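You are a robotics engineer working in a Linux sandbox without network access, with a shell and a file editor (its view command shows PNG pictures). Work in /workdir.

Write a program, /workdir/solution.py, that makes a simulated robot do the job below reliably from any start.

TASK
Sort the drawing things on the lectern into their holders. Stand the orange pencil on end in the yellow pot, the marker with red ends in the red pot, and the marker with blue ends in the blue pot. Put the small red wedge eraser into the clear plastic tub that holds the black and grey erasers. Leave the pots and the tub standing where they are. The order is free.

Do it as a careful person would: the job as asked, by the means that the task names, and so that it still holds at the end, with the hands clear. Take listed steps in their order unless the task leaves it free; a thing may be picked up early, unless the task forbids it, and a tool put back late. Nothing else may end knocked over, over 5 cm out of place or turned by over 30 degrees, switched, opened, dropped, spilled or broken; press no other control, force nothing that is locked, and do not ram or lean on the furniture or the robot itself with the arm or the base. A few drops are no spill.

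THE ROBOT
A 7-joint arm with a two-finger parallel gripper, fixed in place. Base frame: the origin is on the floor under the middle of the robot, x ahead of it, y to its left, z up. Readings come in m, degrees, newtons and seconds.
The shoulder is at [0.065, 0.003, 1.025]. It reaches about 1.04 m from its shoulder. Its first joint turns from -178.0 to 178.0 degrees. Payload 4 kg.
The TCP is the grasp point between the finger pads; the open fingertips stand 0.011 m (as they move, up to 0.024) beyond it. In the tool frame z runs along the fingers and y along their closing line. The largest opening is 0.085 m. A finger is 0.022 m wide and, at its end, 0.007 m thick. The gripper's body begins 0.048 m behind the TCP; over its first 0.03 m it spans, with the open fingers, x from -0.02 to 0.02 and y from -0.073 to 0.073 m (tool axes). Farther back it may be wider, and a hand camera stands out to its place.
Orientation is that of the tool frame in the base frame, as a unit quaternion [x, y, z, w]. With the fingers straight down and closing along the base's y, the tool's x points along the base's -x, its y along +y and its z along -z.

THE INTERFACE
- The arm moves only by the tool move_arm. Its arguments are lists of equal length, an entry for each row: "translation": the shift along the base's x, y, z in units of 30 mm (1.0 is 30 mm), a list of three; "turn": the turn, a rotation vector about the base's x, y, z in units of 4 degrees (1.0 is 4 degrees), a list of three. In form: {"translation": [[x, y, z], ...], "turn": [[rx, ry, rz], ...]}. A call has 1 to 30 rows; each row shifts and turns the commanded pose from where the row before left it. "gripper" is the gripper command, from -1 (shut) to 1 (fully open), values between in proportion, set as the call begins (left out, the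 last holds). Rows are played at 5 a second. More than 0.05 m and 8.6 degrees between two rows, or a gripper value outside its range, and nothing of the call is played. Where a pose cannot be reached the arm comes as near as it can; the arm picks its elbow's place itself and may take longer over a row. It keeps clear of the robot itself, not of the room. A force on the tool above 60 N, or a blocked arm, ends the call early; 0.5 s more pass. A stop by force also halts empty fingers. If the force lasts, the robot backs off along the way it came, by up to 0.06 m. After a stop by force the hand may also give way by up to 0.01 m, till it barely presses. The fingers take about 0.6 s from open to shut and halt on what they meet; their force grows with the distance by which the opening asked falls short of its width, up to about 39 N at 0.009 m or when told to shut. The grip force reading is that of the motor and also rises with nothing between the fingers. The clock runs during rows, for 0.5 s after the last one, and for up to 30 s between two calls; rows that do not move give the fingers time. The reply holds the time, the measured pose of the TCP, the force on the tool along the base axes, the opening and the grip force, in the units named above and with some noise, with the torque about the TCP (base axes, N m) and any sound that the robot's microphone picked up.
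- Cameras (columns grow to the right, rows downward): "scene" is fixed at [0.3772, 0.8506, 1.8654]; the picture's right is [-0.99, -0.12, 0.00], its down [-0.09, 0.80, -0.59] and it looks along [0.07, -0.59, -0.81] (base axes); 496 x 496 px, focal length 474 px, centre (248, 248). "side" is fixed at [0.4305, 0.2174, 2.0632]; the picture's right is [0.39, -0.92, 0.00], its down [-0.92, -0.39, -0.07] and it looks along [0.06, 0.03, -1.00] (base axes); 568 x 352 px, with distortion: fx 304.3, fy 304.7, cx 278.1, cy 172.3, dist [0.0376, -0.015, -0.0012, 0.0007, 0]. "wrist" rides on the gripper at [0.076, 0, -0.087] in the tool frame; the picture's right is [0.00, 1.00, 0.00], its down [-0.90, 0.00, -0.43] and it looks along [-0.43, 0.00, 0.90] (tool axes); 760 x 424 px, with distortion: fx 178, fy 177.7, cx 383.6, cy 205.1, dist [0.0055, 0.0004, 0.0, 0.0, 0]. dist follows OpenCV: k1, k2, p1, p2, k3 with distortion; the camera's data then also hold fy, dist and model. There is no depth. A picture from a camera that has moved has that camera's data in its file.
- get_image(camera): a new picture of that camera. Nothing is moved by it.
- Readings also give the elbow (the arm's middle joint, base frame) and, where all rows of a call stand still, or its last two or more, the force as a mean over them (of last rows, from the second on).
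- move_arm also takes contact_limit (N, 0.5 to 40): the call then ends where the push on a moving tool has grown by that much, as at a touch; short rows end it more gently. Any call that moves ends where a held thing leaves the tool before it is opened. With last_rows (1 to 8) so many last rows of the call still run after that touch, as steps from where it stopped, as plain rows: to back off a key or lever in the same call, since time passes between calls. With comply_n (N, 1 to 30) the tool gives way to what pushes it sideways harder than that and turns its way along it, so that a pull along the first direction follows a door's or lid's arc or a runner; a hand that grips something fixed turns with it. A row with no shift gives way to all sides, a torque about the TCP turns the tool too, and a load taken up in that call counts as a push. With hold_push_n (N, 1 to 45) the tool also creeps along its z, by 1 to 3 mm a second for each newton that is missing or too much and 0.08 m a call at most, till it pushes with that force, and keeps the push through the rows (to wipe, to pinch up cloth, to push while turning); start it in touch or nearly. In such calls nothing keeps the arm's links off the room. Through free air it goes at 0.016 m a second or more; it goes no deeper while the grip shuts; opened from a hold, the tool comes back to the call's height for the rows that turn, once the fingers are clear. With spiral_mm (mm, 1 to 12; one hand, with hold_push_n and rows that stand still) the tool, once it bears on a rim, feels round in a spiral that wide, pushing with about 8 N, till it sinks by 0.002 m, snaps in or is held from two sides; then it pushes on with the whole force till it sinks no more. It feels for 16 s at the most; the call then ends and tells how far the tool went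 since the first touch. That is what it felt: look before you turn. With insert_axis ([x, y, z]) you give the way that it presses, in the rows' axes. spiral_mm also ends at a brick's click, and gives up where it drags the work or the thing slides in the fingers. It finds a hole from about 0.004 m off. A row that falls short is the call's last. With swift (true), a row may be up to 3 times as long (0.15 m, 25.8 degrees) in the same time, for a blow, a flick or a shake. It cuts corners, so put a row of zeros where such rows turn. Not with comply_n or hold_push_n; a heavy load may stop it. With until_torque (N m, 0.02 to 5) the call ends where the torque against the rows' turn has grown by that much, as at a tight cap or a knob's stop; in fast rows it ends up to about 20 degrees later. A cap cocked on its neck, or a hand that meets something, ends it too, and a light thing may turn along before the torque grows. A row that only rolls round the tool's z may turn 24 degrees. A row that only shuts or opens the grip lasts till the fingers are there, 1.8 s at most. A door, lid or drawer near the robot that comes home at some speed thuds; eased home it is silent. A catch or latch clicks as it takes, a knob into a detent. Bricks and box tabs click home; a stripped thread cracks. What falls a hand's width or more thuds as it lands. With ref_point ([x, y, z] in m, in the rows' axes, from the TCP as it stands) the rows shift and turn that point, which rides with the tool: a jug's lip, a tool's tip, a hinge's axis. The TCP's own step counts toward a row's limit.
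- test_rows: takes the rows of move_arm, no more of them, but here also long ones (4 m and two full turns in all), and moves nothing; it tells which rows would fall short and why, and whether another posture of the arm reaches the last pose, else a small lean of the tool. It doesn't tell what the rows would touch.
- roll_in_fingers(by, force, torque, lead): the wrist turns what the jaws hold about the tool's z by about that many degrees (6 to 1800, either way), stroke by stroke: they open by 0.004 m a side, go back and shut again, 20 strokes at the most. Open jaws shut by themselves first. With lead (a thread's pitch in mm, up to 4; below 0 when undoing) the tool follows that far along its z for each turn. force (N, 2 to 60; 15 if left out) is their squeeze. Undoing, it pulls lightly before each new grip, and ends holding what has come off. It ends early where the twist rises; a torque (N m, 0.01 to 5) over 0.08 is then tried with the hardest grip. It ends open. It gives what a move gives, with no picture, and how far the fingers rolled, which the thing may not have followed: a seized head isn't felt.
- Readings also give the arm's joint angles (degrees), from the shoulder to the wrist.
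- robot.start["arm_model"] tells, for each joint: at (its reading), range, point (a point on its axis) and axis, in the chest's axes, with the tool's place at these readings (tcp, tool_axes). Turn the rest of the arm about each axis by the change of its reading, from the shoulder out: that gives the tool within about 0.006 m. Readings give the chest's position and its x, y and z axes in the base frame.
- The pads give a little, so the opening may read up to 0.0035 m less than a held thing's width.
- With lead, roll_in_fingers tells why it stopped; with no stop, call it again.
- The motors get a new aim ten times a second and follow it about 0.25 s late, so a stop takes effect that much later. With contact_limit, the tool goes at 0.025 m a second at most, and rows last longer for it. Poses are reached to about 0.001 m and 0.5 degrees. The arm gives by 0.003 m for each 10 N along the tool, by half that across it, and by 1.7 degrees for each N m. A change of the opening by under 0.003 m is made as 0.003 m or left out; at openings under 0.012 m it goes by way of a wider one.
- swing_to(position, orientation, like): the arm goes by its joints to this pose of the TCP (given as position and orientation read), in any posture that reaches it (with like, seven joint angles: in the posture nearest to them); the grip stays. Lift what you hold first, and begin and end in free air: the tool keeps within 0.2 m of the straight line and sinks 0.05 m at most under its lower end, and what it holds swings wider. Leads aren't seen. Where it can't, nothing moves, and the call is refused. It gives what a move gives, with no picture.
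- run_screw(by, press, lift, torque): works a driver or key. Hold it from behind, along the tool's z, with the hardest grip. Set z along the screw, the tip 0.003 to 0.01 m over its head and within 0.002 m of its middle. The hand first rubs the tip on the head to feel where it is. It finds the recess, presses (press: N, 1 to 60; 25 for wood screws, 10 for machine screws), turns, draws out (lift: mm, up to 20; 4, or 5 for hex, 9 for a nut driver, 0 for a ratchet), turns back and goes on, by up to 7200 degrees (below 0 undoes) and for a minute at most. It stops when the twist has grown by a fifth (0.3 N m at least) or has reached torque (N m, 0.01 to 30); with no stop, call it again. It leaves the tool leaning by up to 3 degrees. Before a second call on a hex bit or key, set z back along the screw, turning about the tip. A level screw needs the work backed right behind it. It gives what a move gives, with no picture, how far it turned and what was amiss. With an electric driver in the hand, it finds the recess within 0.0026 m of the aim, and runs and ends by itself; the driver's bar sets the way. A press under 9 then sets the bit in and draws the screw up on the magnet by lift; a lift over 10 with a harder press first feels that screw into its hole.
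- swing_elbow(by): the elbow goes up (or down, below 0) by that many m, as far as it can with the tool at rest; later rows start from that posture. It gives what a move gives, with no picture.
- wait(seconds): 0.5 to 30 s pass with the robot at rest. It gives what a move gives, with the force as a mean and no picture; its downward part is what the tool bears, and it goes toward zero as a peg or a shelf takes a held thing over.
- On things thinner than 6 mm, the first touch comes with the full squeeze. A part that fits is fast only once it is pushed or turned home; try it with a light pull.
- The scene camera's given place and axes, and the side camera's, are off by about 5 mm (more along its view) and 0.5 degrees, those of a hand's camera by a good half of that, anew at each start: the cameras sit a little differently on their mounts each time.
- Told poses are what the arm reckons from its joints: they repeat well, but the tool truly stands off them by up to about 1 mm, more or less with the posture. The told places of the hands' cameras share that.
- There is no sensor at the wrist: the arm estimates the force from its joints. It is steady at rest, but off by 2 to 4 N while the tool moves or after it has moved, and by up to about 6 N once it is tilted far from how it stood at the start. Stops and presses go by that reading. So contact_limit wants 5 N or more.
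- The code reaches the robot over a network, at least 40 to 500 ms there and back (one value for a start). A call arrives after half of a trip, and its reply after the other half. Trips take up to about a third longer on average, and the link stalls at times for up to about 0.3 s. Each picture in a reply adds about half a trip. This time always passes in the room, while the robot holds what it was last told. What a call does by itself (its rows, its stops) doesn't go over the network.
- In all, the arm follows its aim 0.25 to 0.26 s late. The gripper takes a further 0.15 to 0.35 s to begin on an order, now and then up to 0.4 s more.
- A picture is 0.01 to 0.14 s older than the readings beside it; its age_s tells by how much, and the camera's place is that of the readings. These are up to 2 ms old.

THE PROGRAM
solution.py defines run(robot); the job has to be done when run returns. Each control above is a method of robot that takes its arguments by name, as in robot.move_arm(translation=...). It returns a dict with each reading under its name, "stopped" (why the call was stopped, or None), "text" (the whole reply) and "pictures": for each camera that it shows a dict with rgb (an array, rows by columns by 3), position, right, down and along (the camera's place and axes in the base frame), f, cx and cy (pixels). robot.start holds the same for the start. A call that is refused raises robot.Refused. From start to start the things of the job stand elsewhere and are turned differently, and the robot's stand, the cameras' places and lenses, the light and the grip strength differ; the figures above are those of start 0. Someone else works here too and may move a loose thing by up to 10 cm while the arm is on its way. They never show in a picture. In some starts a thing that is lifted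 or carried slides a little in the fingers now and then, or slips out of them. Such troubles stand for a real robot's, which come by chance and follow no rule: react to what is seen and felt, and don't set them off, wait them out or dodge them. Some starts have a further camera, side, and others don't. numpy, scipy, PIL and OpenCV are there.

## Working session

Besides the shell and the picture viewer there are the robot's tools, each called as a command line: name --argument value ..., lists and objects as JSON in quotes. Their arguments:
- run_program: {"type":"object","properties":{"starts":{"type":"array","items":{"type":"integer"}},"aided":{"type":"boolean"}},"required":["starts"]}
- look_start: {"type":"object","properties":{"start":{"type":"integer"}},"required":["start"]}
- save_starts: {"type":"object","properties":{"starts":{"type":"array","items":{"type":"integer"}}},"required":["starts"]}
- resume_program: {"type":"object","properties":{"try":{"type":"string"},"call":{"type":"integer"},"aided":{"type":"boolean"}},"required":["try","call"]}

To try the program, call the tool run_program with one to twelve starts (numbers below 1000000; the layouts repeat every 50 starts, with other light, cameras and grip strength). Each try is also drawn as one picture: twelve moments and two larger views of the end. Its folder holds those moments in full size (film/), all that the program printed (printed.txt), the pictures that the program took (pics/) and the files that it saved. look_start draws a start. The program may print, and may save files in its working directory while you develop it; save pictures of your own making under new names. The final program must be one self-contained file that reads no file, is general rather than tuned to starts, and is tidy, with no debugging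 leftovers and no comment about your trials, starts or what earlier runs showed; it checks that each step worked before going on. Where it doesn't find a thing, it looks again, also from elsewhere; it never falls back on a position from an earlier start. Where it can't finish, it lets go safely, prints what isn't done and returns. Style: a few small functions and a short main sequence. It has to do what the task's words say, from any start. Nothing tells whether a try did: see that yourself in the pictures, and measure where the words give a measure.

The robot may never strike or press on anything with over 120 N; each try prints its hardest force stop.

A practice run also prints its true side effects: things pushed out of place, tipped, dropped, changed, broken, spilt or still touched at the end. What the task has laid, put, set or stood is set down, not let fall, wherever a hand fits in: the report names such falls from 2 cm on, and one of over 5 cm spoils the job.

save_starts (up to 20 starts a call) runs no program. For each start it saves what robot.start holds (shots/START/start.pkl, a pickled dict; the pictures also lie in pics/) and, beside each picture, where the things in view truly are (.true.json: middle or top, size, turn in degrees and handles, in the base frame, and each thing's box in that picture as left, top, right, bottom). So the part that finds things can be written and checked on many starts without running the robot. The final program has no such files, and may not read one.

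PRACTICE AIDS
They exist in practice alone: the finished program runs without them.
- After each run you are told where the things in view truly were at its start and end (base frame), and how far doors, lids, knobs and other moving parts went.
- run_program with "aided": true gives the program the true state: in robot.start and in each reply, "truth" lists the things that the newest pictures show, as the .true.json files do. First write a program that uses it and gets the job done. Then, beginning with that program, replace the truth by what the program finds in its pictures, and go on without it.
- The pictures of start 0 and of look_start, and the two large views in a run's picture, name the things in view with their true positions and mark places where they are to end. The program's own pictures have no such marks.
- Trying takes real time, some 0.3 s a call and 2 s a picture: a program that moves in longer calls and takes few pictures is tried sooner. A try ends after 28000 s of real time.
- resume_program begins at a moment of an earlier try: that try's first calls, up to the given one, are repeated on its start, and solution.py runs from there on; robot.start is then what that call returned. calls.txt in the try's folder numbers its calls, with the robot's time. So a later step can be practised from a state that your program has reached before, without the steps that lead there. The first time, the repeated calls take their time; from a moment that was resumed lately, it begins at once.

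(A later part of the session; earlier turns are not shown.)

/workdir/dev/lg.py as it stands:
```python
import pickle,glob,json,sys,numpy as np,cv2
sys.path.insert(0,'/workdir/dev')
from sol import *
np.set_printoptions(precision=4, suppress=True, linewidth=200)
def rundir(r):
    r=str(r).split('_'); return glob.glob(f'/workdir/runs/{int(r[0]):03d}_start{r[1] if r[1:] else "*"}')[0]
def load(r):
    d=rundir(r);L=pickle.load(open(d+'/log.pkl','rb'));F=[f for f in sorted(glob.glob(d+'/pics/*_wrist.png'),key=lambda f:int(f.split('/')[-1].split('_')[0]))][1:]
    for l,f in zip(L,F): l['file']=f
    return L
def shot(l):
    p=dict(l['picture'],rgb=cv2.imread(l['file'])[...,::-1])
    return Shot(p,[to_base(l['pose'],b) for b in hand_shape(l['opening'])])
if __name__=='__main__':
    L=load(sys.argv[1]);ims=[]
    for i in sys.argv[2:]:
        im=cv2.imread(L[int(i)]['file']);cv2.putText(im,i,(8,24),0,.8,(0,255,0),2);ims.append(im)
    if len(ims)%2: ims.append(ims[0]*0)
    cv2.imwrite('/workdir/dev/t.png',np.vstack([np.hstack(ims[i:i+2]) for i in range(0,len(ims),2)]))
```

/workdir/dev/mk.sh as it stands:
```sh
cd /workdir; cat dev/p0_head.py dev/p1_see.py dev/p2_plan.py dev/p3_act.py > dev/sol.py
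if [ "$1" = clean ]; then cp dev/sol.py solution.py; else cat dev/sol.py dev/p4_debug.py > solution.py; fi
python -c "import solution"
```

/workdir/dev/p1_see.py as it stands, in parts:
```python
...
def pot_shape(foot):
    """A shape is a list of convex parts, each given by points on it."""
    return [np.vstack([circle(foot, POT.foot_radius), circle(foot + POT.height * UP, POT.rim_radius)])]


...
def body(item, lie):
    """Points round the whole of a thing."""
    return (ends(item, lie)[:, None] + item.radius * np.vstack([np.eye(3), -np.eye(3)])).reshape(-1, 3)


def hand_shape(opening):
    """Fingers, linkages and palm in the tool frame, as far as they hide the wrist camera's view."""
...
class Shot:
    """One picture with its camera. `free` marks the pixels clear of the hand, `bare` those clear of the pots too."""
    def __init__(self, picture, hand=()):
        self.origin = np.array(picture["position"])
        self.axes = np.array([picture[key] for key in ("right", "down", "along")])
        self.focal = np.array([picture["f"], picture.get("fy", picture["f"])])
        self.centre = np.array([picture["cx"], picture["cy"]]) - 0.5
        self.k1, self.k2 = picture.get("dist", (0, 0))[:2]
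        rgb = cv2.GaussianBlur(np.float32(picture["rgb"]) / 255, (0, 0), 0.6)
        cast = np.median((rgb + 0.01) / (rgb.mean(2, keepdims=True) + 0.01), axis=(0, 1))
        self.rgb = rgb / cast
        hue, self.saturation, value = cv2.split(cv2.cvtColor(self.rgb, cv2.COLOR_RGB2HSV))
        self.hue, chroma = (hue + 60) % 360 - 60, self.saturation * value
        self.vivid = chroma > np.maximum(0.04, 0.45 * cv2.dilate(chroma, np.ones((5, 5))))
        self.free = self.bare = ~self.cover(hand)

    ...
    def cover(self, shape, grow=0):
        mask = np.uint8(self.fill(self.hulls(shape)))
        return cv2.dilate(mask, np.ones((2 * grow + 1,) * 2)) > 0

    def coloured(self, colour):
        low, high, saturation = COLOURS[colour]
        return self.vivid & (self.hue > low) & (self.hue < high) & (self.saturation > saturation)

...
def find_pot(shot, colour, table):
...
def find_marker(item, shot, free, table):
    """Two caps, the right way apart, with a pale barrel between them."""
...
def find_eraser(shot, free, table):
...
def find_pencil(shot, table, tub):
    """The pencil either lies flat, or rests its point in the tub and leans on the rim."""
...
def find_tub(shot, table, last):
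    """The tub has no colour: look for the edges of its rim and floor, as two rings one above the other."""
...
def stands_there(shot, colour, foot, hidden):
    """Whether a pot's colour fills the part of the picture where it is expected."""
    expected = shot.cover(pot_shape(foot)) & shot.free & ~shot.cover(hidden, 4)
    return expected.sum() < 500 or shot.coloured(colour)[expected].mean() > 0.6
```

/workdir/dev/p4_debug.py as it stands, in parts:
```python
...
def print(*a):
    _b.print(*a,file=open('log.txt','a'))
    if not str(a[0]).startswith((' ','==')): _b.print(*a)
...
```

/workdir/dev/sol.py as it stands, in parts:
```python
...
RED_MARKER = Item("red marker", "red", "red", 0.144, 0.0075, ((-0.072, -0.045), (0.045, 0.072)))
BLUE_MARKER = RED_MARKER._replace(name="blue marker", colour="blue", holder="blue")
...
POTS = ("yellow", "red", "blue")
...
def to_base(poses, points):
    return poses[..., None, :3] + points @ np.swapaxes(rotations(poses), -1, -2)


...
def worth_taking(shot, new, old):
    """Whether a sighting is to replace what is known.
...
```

```bash
cd /workdir; cut -c1-230 runs/009_start19/log.txt | head -120
```

```text
  fingers None t1 [0.3671, -0.0836, 1.236] [-0.6, -0.3, -0.3] 0.03 [11.4, 2.3, 28.9, 69.4, -1.2, 108.6, -162.9]
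  swing None t10 [0.3445, 0.3435, 1.2308] [-0.5, -0.4, -1.4] 0.03 [48.6, 11.9, -2.0, 60.0, 0.2, 96.8, -0.1]
  swing None t13 [0.4715, 0.1425, 1.2311] [0.5, -1.6, -0.8] 0.03 [20.9, 11.2, 3.1, 60.6, -1.1, 98.1, 1.2]
  pic1 z0.9478 yel[-4  2 -3] red[-5  3 -3] blu[-5  3 -3] ERA[-2  3 -3] RED[-5  2 -3] BLU[-3  4 -3]
  pic1 z0.9478 tub[-1  3 -3] yel[-2  2 -3] red[-2  5 -3] blu[-1 10 -3] PEN[-1  2 -2] ERA[ 1  5 -3] RED[-4  7 -3] BLU[-3 10 -3]
== pencil
  pic2 z0.9478 tub[ 1  3 -3] red[-1  7 -3] PEN[ 0  3 -2] ERA[ 1  5 -3] RED[-3  7 -3]
  pic3 z0.9478 tub[ 3  3 -3] yel[-2  2 -3] red[-1  5 -3] blu[ 0  9 -3] PEN[-1  2 -2] ERA[ 1  4 -3] RED[-3  7 -3] BLU[-2 10 -3]
  way True 0.85 (0, 0.025, 65, 0, 0)
  fingers None t24 [0.6612, -0.0072, 1.0975] [0.5, -2.1, -1.2] 0.03 [-2.3, 45.4, -6.8, 29.0, 5.4, 105.6, 90.2]
  pic4 z0.9478 tub[-6 -1 -3] PEN[-5 -1 -2] ERA[-6  1 -3]
  pic5 z0.9478 tub[-5  0 -3] PEN[-6 -1 -2] ERA[-5  2 -3]
  move None t29 [0.6652, 0.0072, 1.0194] [-0.9, -1.5, -0.6] 0.03 [-1.9, 44.2, -7.2, 45.8, 5.4, 90.4, 87.0]
  move None t32 [0.6656, 0.0091, 1.0068] [0.2, -1.2, -1.1] 0.03 [-1.8, 44.3, -7.2, 47.8, 5.4, 88.3, 86.2]
  feel_down -0.0007 t32 [0.6656, 0.0091, 1.0068] [0.2, -1.2, -1.1] 0.03 [-1.8, 44.3, -7.2, 47.8, 5.4, 88.3, 86.2]
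  fingers None t34 [0.6656, 0.0091, 1.0071] [0.3, -1.2, -0.8] 0.0079 [-1.8, 44.3, -7.2, 47.8, 5.4, 88.3, 86.2]
  way True 2.48 (90, (7, 7))
  pic6 z0.9478 yel[ 5  1 -3] red[ 5 -2 -3]
  held [0.0227 0.     0.0186 0.9063 0.     0.4226] -> SAME err [-1 -1 -1]
  move None t51 [0.4677, 0.1639, 1.0807] [0.5, 1.5, -2.1] 0.0072 [-2.8, 22.0, 15.0, 101.6, -59.3, 88.0, -52.2]
  move stopped in row 11: the force on the tool t54 [0.4672, 0.1631, 1.0654] [0.9, -0.4, 1.9] 0.0072 [-3.0, 22.7, 14.9, 103.7, -59.8, 86.1, -49.6]
  feel_down -0.0038 t54 [0.4672, 0.1631, 1.0654] [0.9, -0.4, 1.9] 0.0072 [-3.0, 22.7, 14.9, 103.7, -59.8, 86.1, -49.6]
  pic7 stands 24392 0.049934404722859954
pencil: it didn't get to its holder's floor
  way True 1.92 (75, (7, 7))
  pic8 z0.9478 red[ 4 -2 -3]
  held [0.0227 0.     0.0186 0.9063 0.     0.4226] -> SAME err [ 0  0 -1]
  pic9 z0.9478 tub[ 3  2 -3] red[-1  5 -3] blu[ 0  9 -3]
  pic10 z0.9478 yel[-3  2 -3] red[-4  4 -3] blu[-4  4 -3]
  move None t81 [0.4762, 0.1619, 1.0805] [-0.4, 0.9, -1.6] 0.0072 [0.2, 14.6, 18.6, 112.5, -66.1, 75.8, -55.9]
  move stopped in row 12: the force on the tool t84 [0.4768, 0.1609, 1.0653] [-0.7, 0.2, 0.1] 0.0072 [-0.4, 16.7, 18.3, 113.2, -66.6, 75.8, -52.7]
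  feel_down -0.0039 t84 [0.4768, 0.1609, 1.0653] [-0.7, 0.2, 0.1] 0.0072 [-0.4, 16.7, 18.3, 113.2, -66.6, 75.8, -52.7]
  pic11 stands 24400 0.10266393442622951
pencil: it didn't get to its holder's floor
  way True 1.91 (60, (7, 7))
  pic12 z0.9478
  held [0.0227 0.     0.0186 0.9063 0.     0.4226] -> SAME err [-1 -1 -1]
  pic13 z0.9478 tub[ 2  2 -3] red[-1  5 -3] blu[ 0  9 -3]
  pic14 z0.9478 yel[-3  2 -3] red[-4  3 -3] blu[-4  3 -3]
  move None t112 [0.4791, 0.1608, 1.081] [1.8, 1.4, -1.0] 0.0072 [1.5, 6.9, 16.6, 122.8, -73.9, 61.0, -59.6]
  move stopped in row 10: the force on the tool t114 [0.4784, 0.1612, 1.0665] [1.6, 1.0, 0.1] 0.0072 [1.3, 8.4, 16.5, 123.8, -74.8, 60.7, -56.7]
  feel_down -0.0027 t114 [0.4784, 0.1612, 1.0665] [1.6, 1.0, 0.1] 0.0072 [1.3, 8.4, 16.5, 123.8, -74.8, 60.7, -56.7]
  pic15 stands 24405 0.21573448063921327
pencil: it didn't get to its holder's floor
  way True 2.16 (0, 0.025, 65, 0, 0)
  move None t130 [0.6645, 0.0079, 1.0184] [0.2, 0.3, 0.0] 0.0072 [1.5, 43.6, 1.6, 46.6, -0.6, 89.8, 89.3]
  move None t132 [0.6665, 0.0092, 1.0074] [-1.8, -1.9, 4.4] 0.0072 [1.4, 43.9, 1.3, 48.1, -0.6, 87.9, 89.7]
  feel_down -0.0001 t132 [0.6665, 0.0092, 1.0074] [-1.8, -1.9, 4.4] 0.0072 [1.4, 43.9, 1.3, 48.1, -0.6, 87.9, 89.7]
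  fingers None t134 [0.6666, 0.0092, 1.0075] [-1.4, -1.9, -0.8] 0.0288 [1.4, 43.8, 1.3, 48.2, -0.6, 87.8, 89.7]
== pencil
  pic16 z0.9478 tub[ 0  3 -3] red[-1  7 -3] PEN[ 0  3 -2] ERA[ 1  5 -3] RED[-3  8 -3]
  pic17 z0.9478 tub[ 3  3 -3] yel[-3  3 -3] red[-2  6 -3] blu[ 0  9 -3] PEN[ 0  3 -2] ERA[ 1  5 -3] RED[-3  7 -3] BLU[-2 11 -3]
  way True 0.95 (0, 0.025, 65, -10, 0)
  fingers None t148 [0.6578, -0.0059, 1.098] [0.2, -0.8, -0.6] 0.0288 [-0.2, 34.0, 1.5, 50.5, -1.3, 86.3, 97.4]
  pic18 z0.9478 tub[-5 -1 -3] PEN[-6 -1 -2] ERA[-6  0 -3]
  pic19 z0.9478 tub[-5 -1 -3] PEN[-5 -1 -2] ERA[-5  0 -3]
  move None t154 [0.6689, 0.0091, 1.0189] [0.9, 0.3, 0.3] 0.0288 [1.4, 36.1, 1.3, 61.2, -0.7, 73.5, 93.9]
  move None t156 [0.6688, 0.0108, 1.0062] [0.4, 0.5, -2.4] 0.0288 [1.6, 36.4, 1.2, 63.0, -0.6, 71.5, 93.6]
  feel_down -0.001 t156 [0.6688, 0.0108, 1.0062] [0.4, 0.5, -2.4] 0.0288 [1.6, 36.4, 1.2, 63.0, -0.6, 71.5, 93.6]
  fingers None t157 [0.6688, 0.0107, 1.0067] [-0.7, 0.3, 1.5] 0.0072 [1.6, 36.4, 1.2, 62.9, -0.5, 71.6, 93.6]
  way True 2.27 (45, (7, 7))
  pic20 z0.9478 yel[ 2 -7 -3]
  held [ 0.0227 -0.      0.0186  0.9063  0.      0.4226] -> SAME err [ 1  0 -1]
  move None t176 [0.4754, 0.1685, 1.0817] [0.5, 1.6, -1.4] 0.0072 [64.5, -7.2, 65.0, 132.5, -81.4, 33.4, -65.8]
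  move stopped in row 12: the force on the tool t179 [0.4757, 0.1681, 1.0648] [-0.2, -0.1, 1.7] 0.0072 [64.0, -2.8, 68.1, 134.8, -88.4, 37.9, -58.2]
  feel_down -0.0044 t179 [0.4757, 0.1681, 1.0648] [-0.2, -0.1, 1.7] 0.0072 [64.0, -2.8, 68.1, 134.8, -88.4, 37.9, -58.2]
  pic21 stands 24898 0.38489035263876614
pencil: it didn't get to its holder's floor
  way True 1.98 (0, (7, 7))
  pic22 z0.9478 red[-2 -7 -3]
  held [ 0.0227 -0.      0.0186  0.9063  0.      0.4226] -> SAME err [ 3  0 -2]
  pic23 z0.9478 tub[ 2  3 -3] red[-2  5 -3]
  move None t203 [0.4185, 0.1424, 1.2284] [0.6, -1.8, -2.8] 0.0072 [150.6, -12.9, 113.7, 65.9, 13.8, 103.5, -10.0]
  pic24 z0.9478 tub[-3  2 -3] red[-2  5 -3]
  pic25 z0.9478 tub[-1  3 -3] red[-2  5 -3] blu[-1  9 -3]
  pic26 z0.9478 tub[-3  1 -3] yel[-4  2 -3] red[-3  3 -3]
  move None t220 [0.4832, 0.1559, 1.0819] [2.4, -0.7, -1.8] 0.0072 [137.4, -25.8, 71.3, 133.3, 92.9, 69.5, 65.6]
  move stopped in row 12: the force on the tool t223 [0.4824, 0.1562, 1.0659] [1.2, -0.6, -2.2] 0.0072 [140.8, -24.9, 76.4, 135.5, 95.6, 68.1, 61.3]
  feel_down -0.0033 t223 [0.4824, 0.1562, 1.0659] [1.2, -0.6, -2.2] 0.0072 [140.8, -24.9, 76.4, 135.5, 95.6, 68.1, 61.3]
  pic27 stands 24176 0.503722700198544
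pencil: it didn't get to its holder's floor
  way True 1.86 (30, (7, 7))
  pic28 z0.9478 yel[ 0 -7 -3] red[ 1 -8 -3]
  held [ 0.0227 -0.      0.0186  0.9063  0.      0.4226] -> SAME err [ 4  2 -5]
  move None t237 [0.4779, 0.1673, 1.0814] [1.2, 0.5, -1.1] 0.0072 [127.3, -57.5, 52.5, 137.2, 98.5, 67.5, 101.8]
  move stopped in row 11: the force on the tool t239 [0.4779, 0.1678, 1.067] [1.1, -0.4, -1.5] 0.0072 [128.4, -58.6, 54.5, 138.8, 100.9, 67.7, 99.8]
  feel_down -0.0022 t239 [0.4779, 0.1678, 1.067] [1.1, -0.4, -1.5] 0.0072 [128.4, -58.6, 54.5, 138.8, 100.9, 67.7, 99.8]
  pic29 stands 24900 0.5281526104417671
pencil: it didn't get to its holder's floor
  way True 1.37 (0, 0.025, 65, -10, 0)
  move None t252 [0.6672, 0.0084, 1.0191] [0.8, 0.4, -1.5] 0.0072 [149.3, -56.2, 95.8, 63.1, 62.1, 92.6, 60.9]
  move stopped in row 7: the force on the tool  t254 [0.6691, 0.0105, 1.0135] [-0.9, -2.6, -0.2] 0.0072 [149.5, -56.8, 95.9, 63.2, 62.3, 92.2, 61.2]
  feel_down 0.0063 t254 [0.6691, 0.0105, 1.0135] [-0.9, -2.6, -0.2] 0.0072 [149.5, -56.8, 95.9, 63.2, 62.3, 92.2, 61.2]
  fingers None t255 [0.6688, 0.01, 1.0127] [-0.4, 0.5, 0.6] 0.0293 [149.3, -56.8, 95.9, 63.5, 62.3, 92.0, 61.1]
== pencil
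  swing None t267 [0.4836, 0.0816, 1.2274] [0.0, -0.3, 0.7] 0.0293 [12.7, 10.6, 2.8, 62.1, -0.7, 97.4, 0.8]
  pic30 z0.9478 tub[ 0  3 -3] red[-1  7 -3] PEN[ 0  3 -1] ERA[ 1  5 -3] RED[-3  8 -3]
  pic31 z0.9478 tub[ 3  2 -3] yel[-3  2 -3] red[-1  5 -3] blu[-1  8 -3] PEN[ 0  2 -2] ERA[ 0  4 -3] RED[-3  7 -3] BLU[-2 10 -3]
  way True 1.09 (0, 0.025, 65, -10, 0)
  fingers None t275 [0.6632, -0.0077, 1.0985] [0.9, -0.3, 1.0] 0.0293 [-5.3, 35.7, -11.1, 48.1, 7.4, 87.6, 92.2]
  pic32 z0.9478 tub[-6 -2 -3] PEN[-5 -1 -2] ERA[-6  0 -3]
  pic33 z0.9478 tub[-5  0 -3] PEN[-4 -1 -1] ERA[-6  0 -3]
  move None t281 [0.6715, 0.0066, 1.0184] [0.2, -1.0, -1.7] 0.0293 [-4.3, 37.3, -10.9, 59.9, 8.1, 74.5, 88.7]
  move None t283 [0.6744, 0.0083, 1.0085] [0.7, -1.7, 0.0] 0.0293 [-4.4, 37.9, -10.9, 60.8, 7.9, 72.8, 88.1]
  feel_down 0.0003 t283 [0.6744, 0.0083, 1.0085] [0.7, -1.7, 0.0] 0.0293 [-4.4, 37.9, -10.9, 60.8, 7.9, 72.8, 88.1]
  fingers None t285 [0.6744, 0.0083, 1.0089] [0.9, -1.7, 0.1] 0.0072 [-4.4, 37.8, -10.9, 60.8, 7.9, 72.8, 88.1]
  way True 2.23 (105, (7, 7))
  pic34 z0.9478 yel[ 5  3 -3] red[ 5  1 -3] blu[ -2 -39  -3]
  held [0.0227 0.     0.0186 0.9063 0.     0.4226] -> SAME err [-1  1 -3]
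  move None t302 [0.4659, 0.1605, 1.0807] [-0.5, 0.2, -0.5] 0.0072 [-5.1, 29.3, 9.5, 89.1, -52.7, 98.0, -50.2]
  move stopped in row 11: the force on the tool t305 [0.466, 0.1599, 1.067] [-0.7, 2.4, 0.8] 0.0072 [-5.0, 30.1, 9.5, 90.1, -52.2, 96.6, -48.7]
  feel_down -0.0022 t305 [0.466, 0.1599, 1.067] [-0.7, 2.4, 0.8] 0.0072 [-5.0, 30.1, 9.5, 90.1, -52.2, 96.6, -48.7]
  pic35 stands 24213 0.22140998637095774
pencil: it didn't get to its holder's floor
  way True 2.32 (345, (7, 7))
  pic36 z0.9478 red[-3 -5 -3]
  held [0.0227 0.     0.0186 0.9063 0.     0.4226] -> SAME err [ 1 -1 -4]
  pic37 z0.9478 tub[ 2  3 -3] red[-2  5 -3] blu[-1  8 -3]
  pic38 z0.9478 yel[-3  2 -3] red[-4  4 -3] blu[-4  3 -3]
  move None t340 [0.4825, 0.1541, 1.0801] [1.4, -0.7, -0.4] 0.0072 [26.7, 6.4, -28.0, 123.5, 76.6, 57.4, 61.2]
```

```bash
cd /workdir/dev; python lg.py 9_19 6 7 8 11 12 21
```

```text
(no output)
```

View /workdir/dev/t.png

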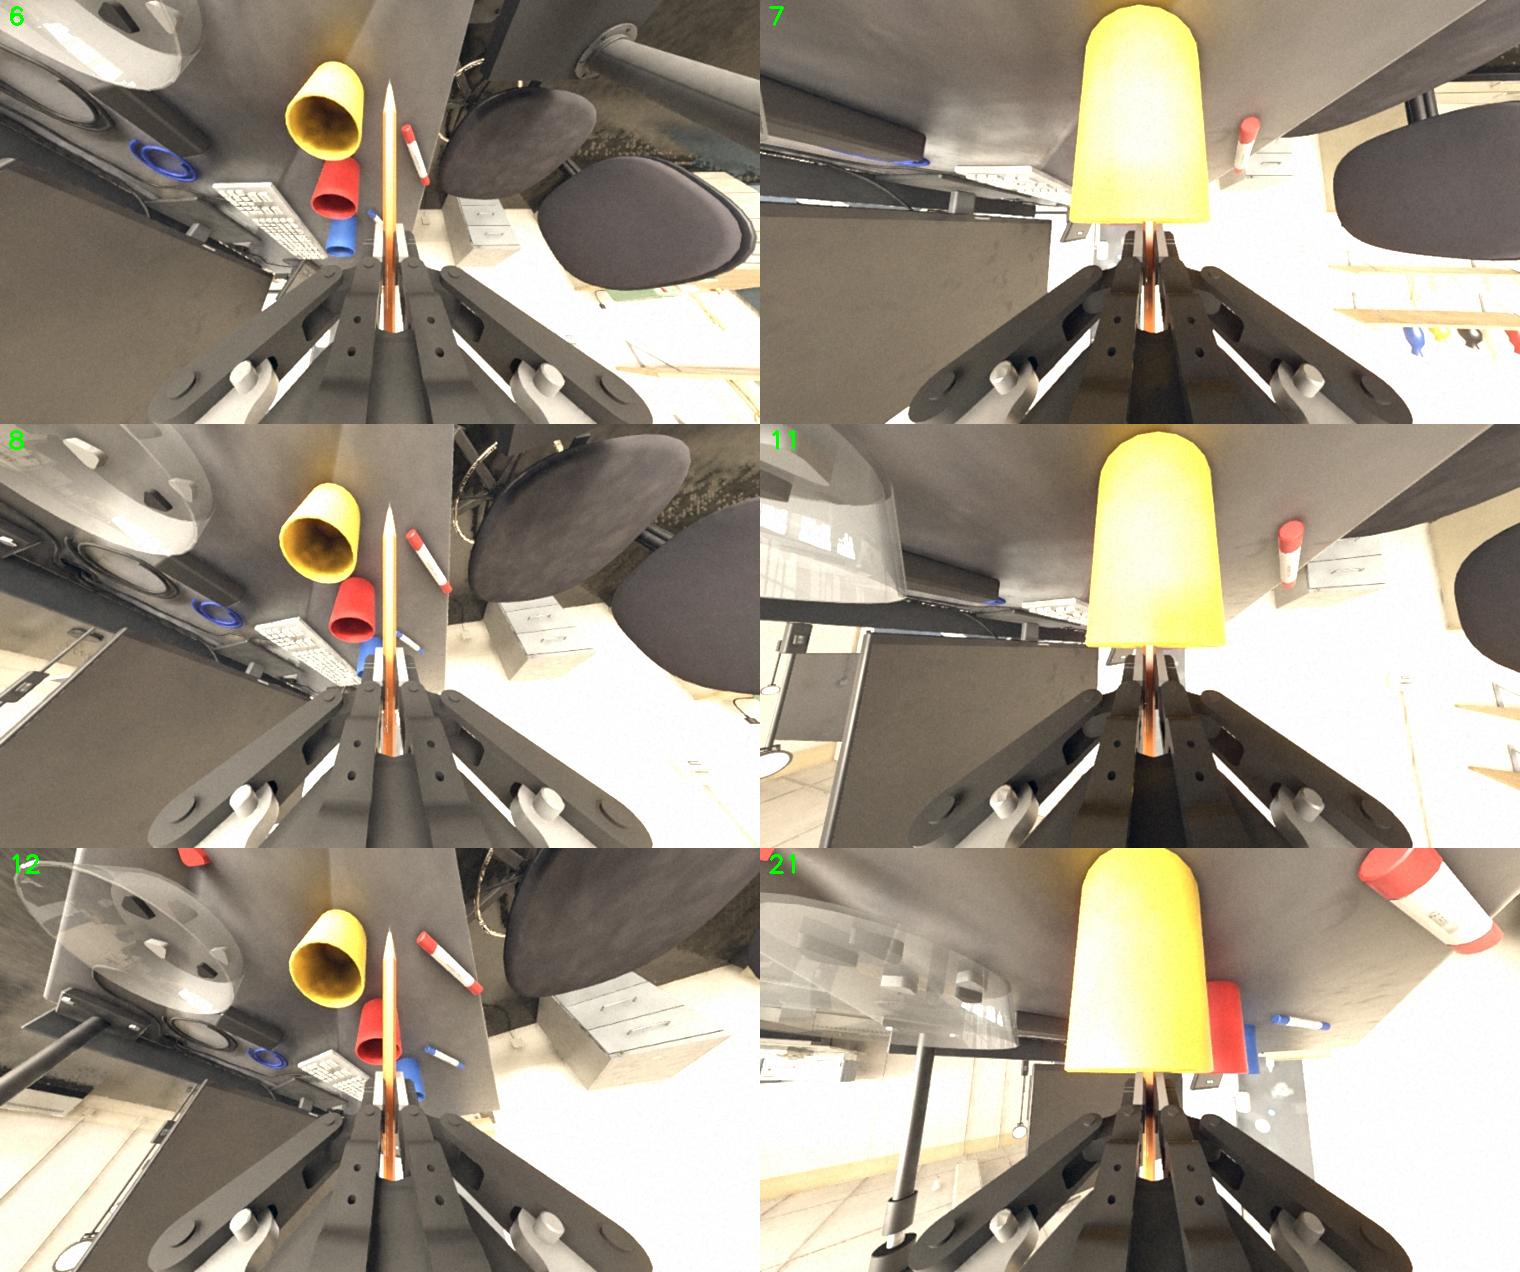

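```bash
cd /workdir/dev; cat > t1.py <<'E'
from lg import *
L=load('9_19')
for i,pts in((7,[(380,30),(380,80),(380,120),(380,180),(330,150),(435,150),(600,300),(700,100)]),(6,[(330,75),(300,90),(350,90),(325,125),(389,130),(389,180),(393,180),(385,180),(389,230)])):
    im=cv2.imread(L[i]['file'])[...,::-1];s=shot(L[i])
    for u,v in pts: print(i,u,v,im[v,u],s.rgb[v,u],round(s.hue[v,u]),round(s.saturation[v,u],2),s.vivid[v,u])
ims=[]
for i in (6,7,8,12,22,23):
    s=shot(L[i]);im=cv2.imread(L[i]['file']);m=im//3;m[s.coloured('yellow')]=(0,255,255);m[s.coloured('orange')]=(0,128,255);m[s.coloured('red')]=(0,0,255);m[s.coloured('blue')]=(255,0,0)
    ims.append(np.hstack([im[:330,180:580],m[:330,180:580]]))
cv2.imwrite('t.png',np.vstack([np.hstack(ims[i:i+2]) for i in range(0,6,2)]))
E
python t1.py; grep -h stands ../runs/00[789]*/log.txt | awk '{printf "%.2f ",$4}'; echo; for d in ../runs/00[789]*; do echo -n "$(basename $d | cut -c5-):$(grep -c SAME $d/log.txt)/$(grep -c '  held' $d/log.txt) "; done
```

```text
7 380 30 [254 254 171] [0.9109 0.9922 0.7522] 80 0.24 True
7 380 80 [253 255 234] [0.9077 0.9914 1.019 ] 195 0.11 True
7 380 120 [255 255 242] [0.9142 0.9937 1.0528] 206 0.13 True
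7 380 180 [255 255 205] [0.9139 0.9943 0.8945] 108 0.1 True
7 330 150 [255 255 200] [0.9138 0.9938 0.8684] 98 0.13 True
7 435 150 [252 253 186] [0.9064 0.9889 0.8115] 88 0.18 True
7 600 300 [255 255 253] [0.9136 0.9947 1.1052] 215 0.17 True
7 700 100 [255 239 196] [0.9141 0.9314 0.8555] 74 0.08 True
6 330 75 [255 255 250] [0.9225 0.9897 1.0723] 213 0.14 True
6 300 90 [255 255 213] [0.8493 0.8975 0.8146] 95 0.09 True
6 350 90 [254 253 179] [0.9189 0.9845 0.7724] 79 0.22 True
6 325 125 [59 41 19] [0.2169 0.1579 0.083 ] 34 0.62 True
6 389 130 [249 251 252] [0.9097 0.9798 1.0875] 216 0.16 True
6 389 180 [255 255 213] [0.9224 0.9914 0.92  ] 118 0.07 True
6 393 180 [254 237 152] [0.9171 0.9228 0.6622] 61 0.28 True
6 385 180 [251 214 136] [0.9097 0.8436 0.6044] 47 0.34 True
6 389 230 [255 244 151] [0.9228 0.9451 0.643 ] 64 0.32 True
0.96 0.95 0.96 0.97 0.96 0.94 0.92 0.95 0.98 0.96 0.95 0.98 0.92 0.94 0.93 0.94 0.97 0.96 0.94 0.95 0.97 0.94 0.97 0.97 0.94 0.94 0.93 0.93 0.94 0.92 0.96 0.98 0.98 0.94 0.95 0.95 0.92 0.95 0.97 0.05 0.10 0.22 0.38 0.50 0.53 0.22 0.58 0.86 0.93 0.98 0.94 0.92 0.98 0.94 0.97 0.96 
start0:/ start1:/ start2:/ start3:/ start4:/ start5:/ start10:0/3 start11:0/3 start12:0/3 start13:0/3 start6:0/3 start7:0/3 start8:0/3 start9:0/3 start14:0/3 start15:0/3 start16:0/3 start17:0/3 start18:0/3 start19:9/11 start24:0/3 start25:0/3 grep: ../runs/007_start0/log.txt: No such file or directory
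grep: ../runs/007_start0/log.txt: No such file or directory
grep: ../runs/007_start1/log.txt: No such file or directory
grep: ../runs/007_start1/log.txt: No such file or directory
grep: ../runs/007_start2/log.txt: No such file or directory
grep: ../runs/007_start2/log.txt: No such file or directory
grep: ../runs/007_start3/log.txt: No such file or directory
grep: ../runs/007_start3/log.txt: No such file or directory
grep: ../runs/007_start4/log.txt: No such file or directory
grep: ../runs/007_start4/log.txt: No such file or directory
grep: ../runs/007_start5/log.txt: No such file or directory
grep: ../runs/007_start5/log.txt: No such file or directory
```

View /workdir/dev/t.png

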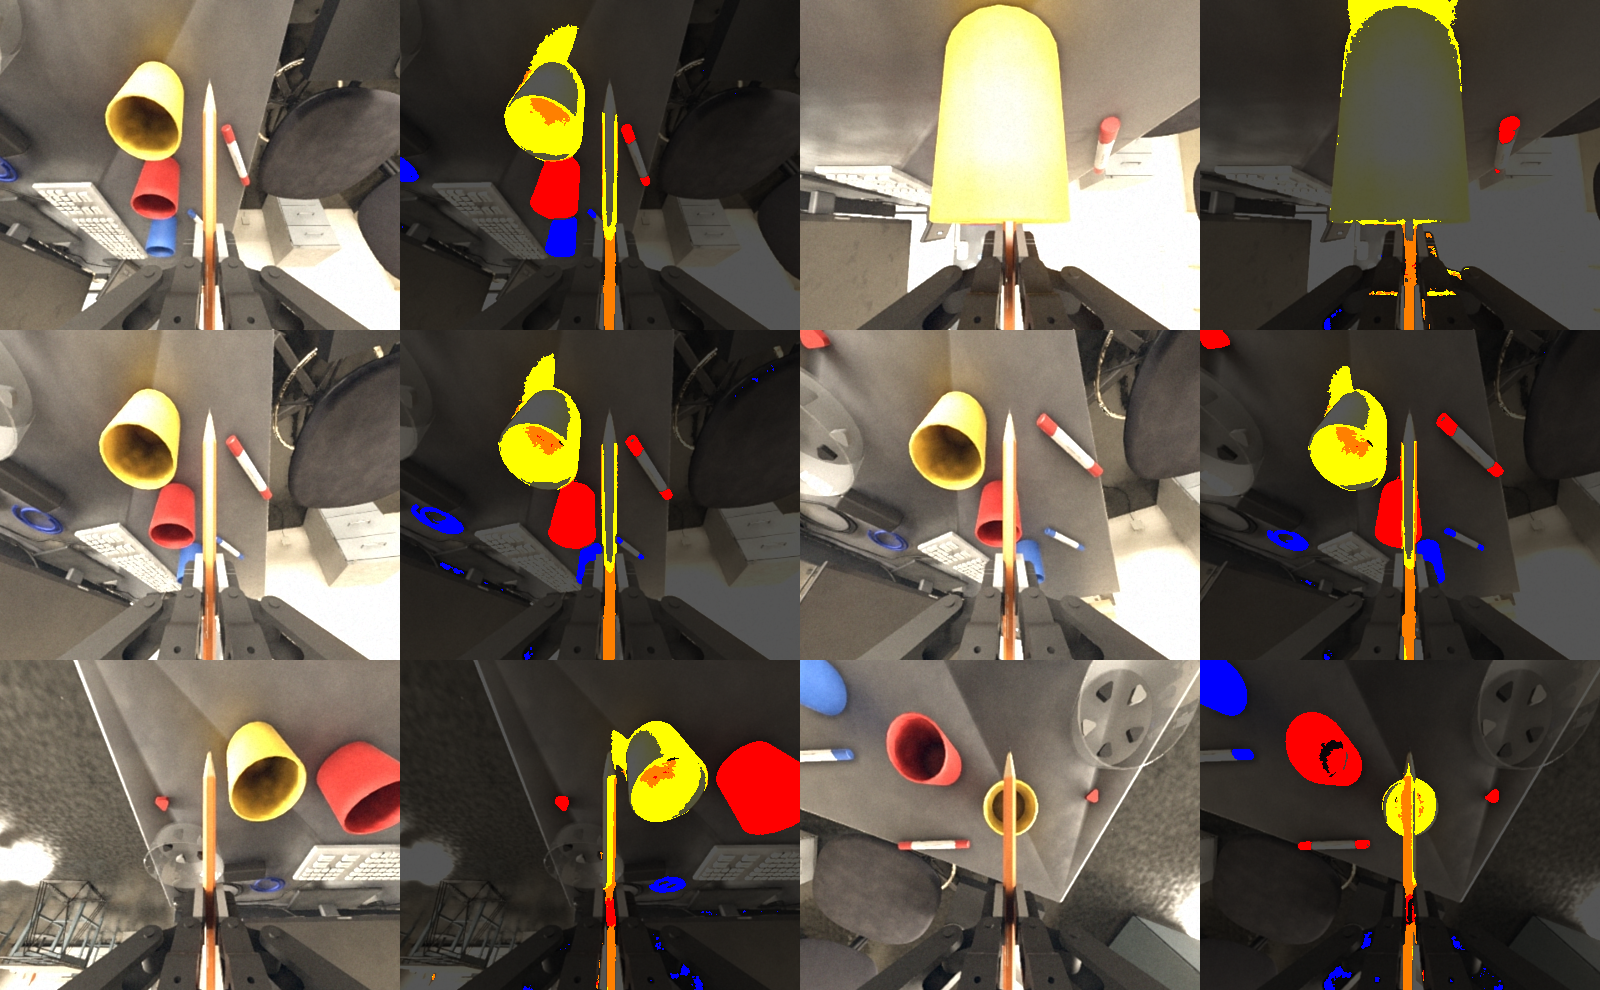

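```bash
cd /workdir/dev; cat > bench.py <<'E'
# offline detection benchmark on logged pictures: python bench.py gain [stride] [what]
from lg import *
import collections,os
from multiprocessing import Pool
RUNS=[f"{int(os.path.basename(d)[:3])}_{d.split('start')[1]}" for d in sorted(glob.glob('/workdir/runs/0*')) if os.path.exists(d+'/log.pkl') and int(os.path.basename(d)[:3])>=7]
gain=float(sys.argv[1]);stride=int(sys.argv[2]);what=sys.argv[3]
def gshot(l):
    im=cv2.imread(l['file'])[...,::-1]
    p=dict(l['picture'],rgb=np.uint8(np.clip(im*gain,0,255)))
    return Shot(p,[to_base(l['pose'],b) for b in hand_shape(l['opening'])])
def one(r):
    out=[]
    for i,l in list(enumerate(load(r)))[::stride]:
        if 'feet' not in l or not l['truth']: continue
        s=gshot(l);T=l['truth'];z=l['table']
        def rec(k,x,name,dz=0):
            if not worth_taking(s,x,x): return
            c=[norm(np.array(t['centre'])-x[:3]-[0,0,dz]) for t in T if t['name']==name]
            out.append((k,f'{r}:{i}',min(c) if c else -1))
        if 'p' in what:
            for c in POTS: rec(c,find_pot(s,c,z),'brush pot',.05)
        s.bare=s.free&~s.cover([pot_shape(l['feet'][c])[0] for c in POTS if c in l['feet']],2)
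        if 't' in what: rec('tub',find_tub(s,z,l['feet'].get('tub')),'plastic tub',.034)
        if 'i' in what and l['items']:
            if 'tub' in l['feet']: rec('pencil',find_pencil(s,z,l['feet']['tub']),'drawing pencil')
            for m in (RED_MARKER,BLUE_MARKER): rec(m.name,find_marker(m,s,s.bare,z),'sketch marker')
            caps=[body(RED_MARKER,l['lies']['red marker'])] if 'red marker' in l['lies'] else []
            rec('eraser',find_eraser(s,s.bare&~s.cover(caps,3),z),'wedge eraser')
    return out
if __name__=='__main__':
    R=sum(Pool(2).map(one,RUNS,1),[])
    for k in sorted({r[0] for r in R}):
        e=np.array([r[2] for r in R if r[0]==k]);bad=[f'{r[1]}={r[2]*1000:.0f}' for r in R if r[0]==k and r[2]>.02]
        print(f'{k:12s} n={len(e)} med={np.median(e[e>=0])*1000:.1f} n19={sum(r[0]==k and r[1].startswith("9_19") for r in R)} bad',*bad[:8])
E
export OMP_NUM_THREADS=1; for g in 1 1.3; do echo gain $g; python bench.py $g 2 pi; done
```

```text
gain 1
blue         n=143 med=4.1 n19=6 bad
blue marker  n=63 med=2.9 n19=3 bad
eraser       n=178 med=5.4 n19=11 bad 7_4:4=150 7_5:26=376 8_10:32=108 8_10:74=110 8_8:2=219
pencil       n=59 med=4.0 n19=8 bad 8_10:14=158 8_10:20=148 8_10:52=149 9_14:14=133 9_17:18=143 9_19:42=179 9_19:50=128
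red          n=241 med=3.5 n19=21 bad
red marker   n=94 med=3.6 n19=6 bad
yellow       n=148 med=3.6 n19=11 bad
gain 1.3
blue         n=144 med=3.9 n19=6 bad
blue marker  n=63 med=2.9 n19=3 bad
eraser       n=178 med=5.4 n19=9 bad 7_4:4=149 7_5:26=376 8_10:32=108 8_10:74=110 8_8:2=219
pencil       n=60 med=4.9 n19=5 bad 7_1:14=195 7_2:40=122 8_10:14=158 8_10:20=148 8_10:52=149 8_12:10=190 9_14:14=132 9_15:10=179
red          n=240 med=3.5 n19=21 bad
red marker   n=94 med=3.6 n19=6 bad
yellow       n=134 med=3.7 n19=5 bad
```

```bash
cd /workdir/dev; python - <<'E'
s=open('p1_see.py').read()
old=s[s.index("        self.rgb = rgb / cast\n"):s.index("        self.free = self.bare = ~self.cover(hand)")]
new='''        self.rgb = np.maximum(rgb / cast, rgb * (rgb > 0.95))
        hue, self.saturation, value = cv2.split(cv2.cvtColor(self.rgb, cv2.COLOR_RGB2HSV))
        # Overexposed yellow has red and green at their top, and only blue a little short of it.
        self.glare = rgb[..., :2].min(2) > 0.93
        self.saturation[self.glare & (rgb[..., 2] < 0.9)] = 0.6
        self.hue, chroma = (hue + 60) % 360 - 60, self.saturation * value
        self.vivid = chroma > np.maximum(0.04, 0.45 * cv2.dilate(chroma, np.ones((5, 5))))
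'''
s=s.replace(old,new)
s=s.replace("""    expected = shot.cover(pot_shape(foot)) & shot.free & ~shot.cover(hidden, 4)
    return expected.sum() < 500 or shot.coloured(colour)[expected].mean() > 0.6""","""    coloured = shot.coloured(colour)
    expected = shot.cover(pot_shape(foot)) & shot.free & ~shot.cover(hidden, 4) & (coloured | ~shot.glare)
    return expected.sum() < 500 or coloured[expected].mean() > 0.6""")
open('p1_see.py','w').write(s)
E
sh mk.sh; python t1.py >/dev/null; export OMP_NUM_THREADS=1; for g in 1 1.3; do echo gain $g; python bench.py $g 2 pi; done
```

```text
gain 1
blue         n=143 med=4.1 n19=6 bad
blue marker  n=63 med=2.9 n19=3 bad
eraser       n=178 med=5.4 n19=11 bad 7_4:4=150 7_5:26=376 8_10:32=108 8_10:74=110 8_8:2=219
pencil       n=60 med=4.0 n19=8 bad 7_2:40=122 8_10:14=158 8_10:20=148 8_10:52=149 9_14:14=133 9_17:18=143 9_19:42=176 9_19:50=128
red          n=241 med=3.5 n19=21 bad
red marker   n=94 med=3.6 n19=6 bad
yellow       n=159 med=3.7 n19=19 bad
gain 1.3
blue         n=144 med=3.9 n19=6 bad
blue marker  n=63 med=2.9 n19=3 bad
eraser       n=180 med=5.5 n19=11 bad 7_4:4=149 7_5:26=376 8_10:32=108 8_10:74=110 8_12:32=256 8_8:2=219
pencil       n=60 med=5.1 n19=6 bad 7_1:14=195 7_2:40=122 8_10:14=158 8_10:20=148 8_10:52=149 8_12:10=189 9_14:14=132 9_15:10=180
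red          n=240 med=3.5 n19=21 bad
red marker   n=94 med=3.5 n19=6 bad
yellow       n=151 med=3.9 n19=15 bad
```

View /workdir/dev/t.png

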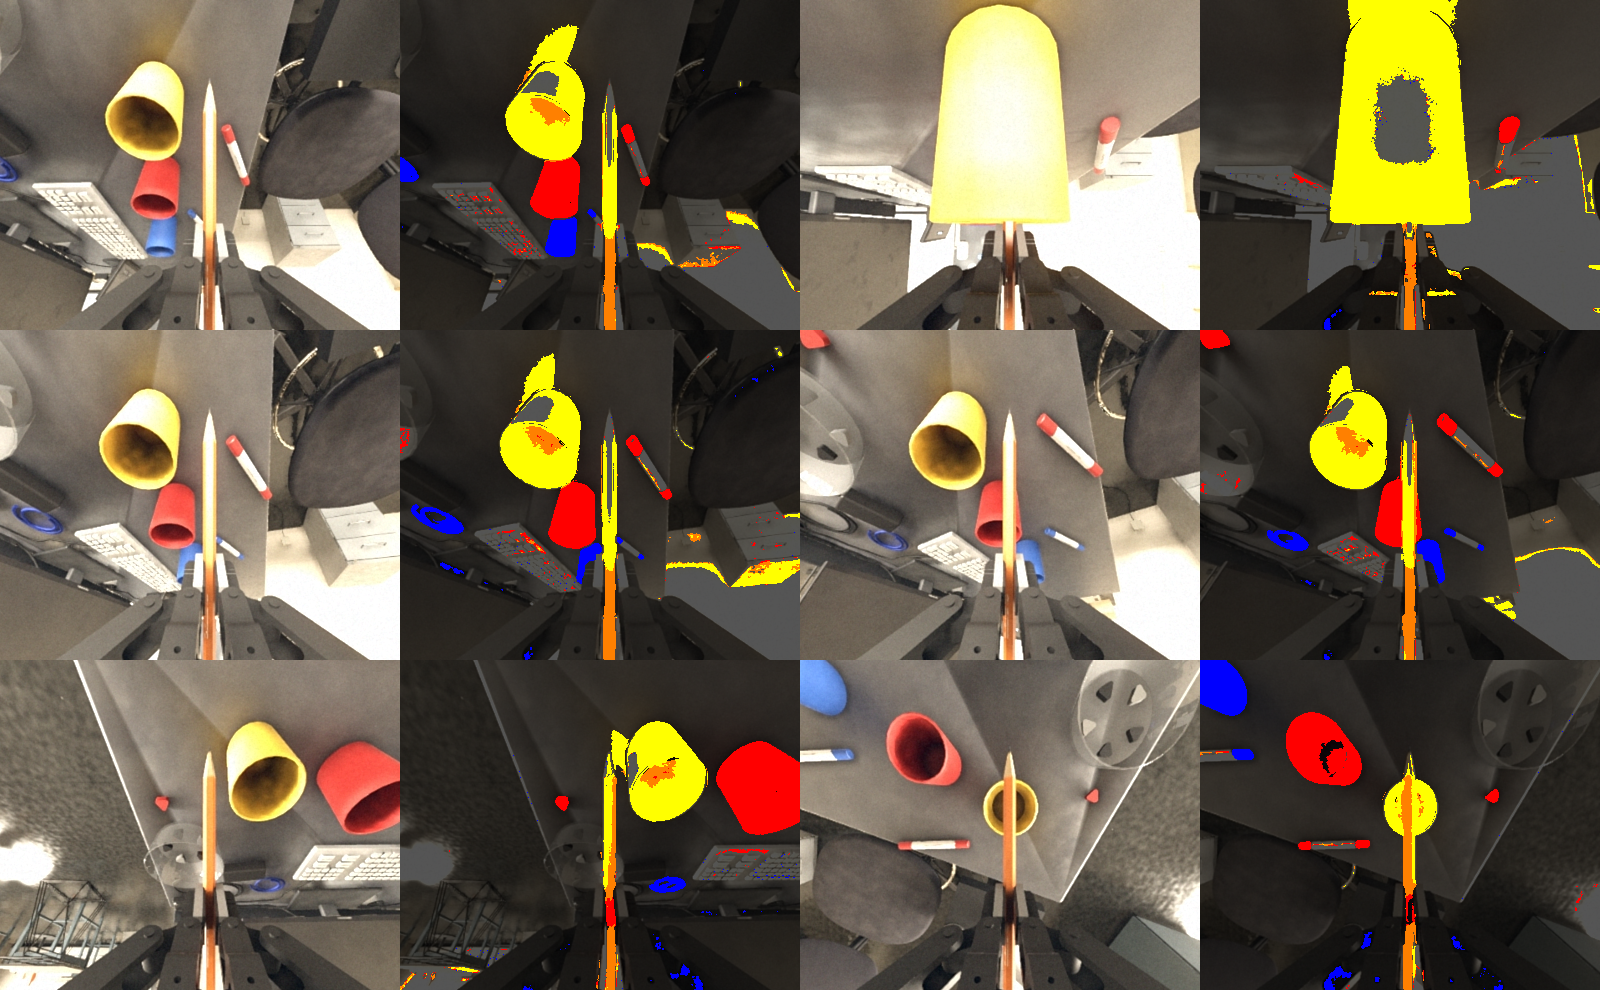

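```bash
cd /workdir/dev; python - <<'E'
s=open('p1_see.py').read()
old=s[s.index("        self.rgb = np.maximum(rgb / cast"):s.index("        self.hue, chroma =")]
new='''        self.rgb, self.glare = rgb / cast, rgb[..., :2].min(2) > 0.93
        # Overexposed yellow has red and green at their top, and only blue short of it.
        self.rgb[self.glare & (rgb[..., 2] < 0.84)] = 1, 0.9, 0.5
        hue, self.saturation, value = cv2.split(cv2.cvtColor(self.rgb, cv2.COLOR_RGB2HSV))
'''
s=s.replace(old,new)
open('p1_see.py','w').write(s)
E
sh mk.sh; python t1.py >/dev/null; export OMP_NUM_THREADS=1; for g in 1 1.3; do echo gain $g; python bench.py $g 2 pi; done; cat > t2.py <<'E'
from lg import *
L=load('9_19')
for i in (7,11,15,21,27,29,35):
    s=shot(L[i]);f=L[i-1]['feet']['yellow'];c=s.coloured('yellow');e=s.cover(pot_shape(f))&s.free&(c|~s.glare);print(i,e.sum(),c[e].mean().round(2),end='; ')
E
python t2.py
```

```text
gain 1
blue         n=143 med=4.1 n19=6 bad
blue marker  n=63 med=2.9 n19=3 bad
eraser       n=178 med=5.4 n19=11 bad 7_4:4=150 7_5:26=376 8_10:32=108 8_10:74=110 8_8:2=219
pencil       n=60 med=4.0 n19=8 bad 7_2:40=122 8_10:14=158 8_10:20=148 8_10:52=149 9_14:14=133 9_17:18=143 9_19:42=179 9_19:50=128
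red          n=241 med=3.5 n19=21 bad
red marker   n=94 med=3.6 n19=6 bad
yellow       n=158 med=3.8 n19=18 bad
gain 1.3
blue         n=144 med=3.9 n19=6 bad
blue marker  n=63 med=2.9 n19=3 bad
eraser       n=178 med=5.4 n19=9 bad 7_4:4=149 7_5:26=376 8_10:32=108 8_10:74=110 8_8:2=219
pencil       n=60 med=4.9 n19=5 bad 7_1:14=195 7_2:40=122 8_10:14=158 8_10:20=148 8_10:52=149 8_12:10=190 9_14:14=132 9_15:10=179
red          n=240 med=3.5 n19=21 bad
red marker   n=94 med=3.6 n19=6 bad
yellow       n=151 med=3.7 n19=13 bad
7 20370 0.94; 11 22343 0.88; 15 19505 0.87; 21 20803 0.95; 27 24827 0.91; 29 23805 0.96; 35 21114 0.94; 
```

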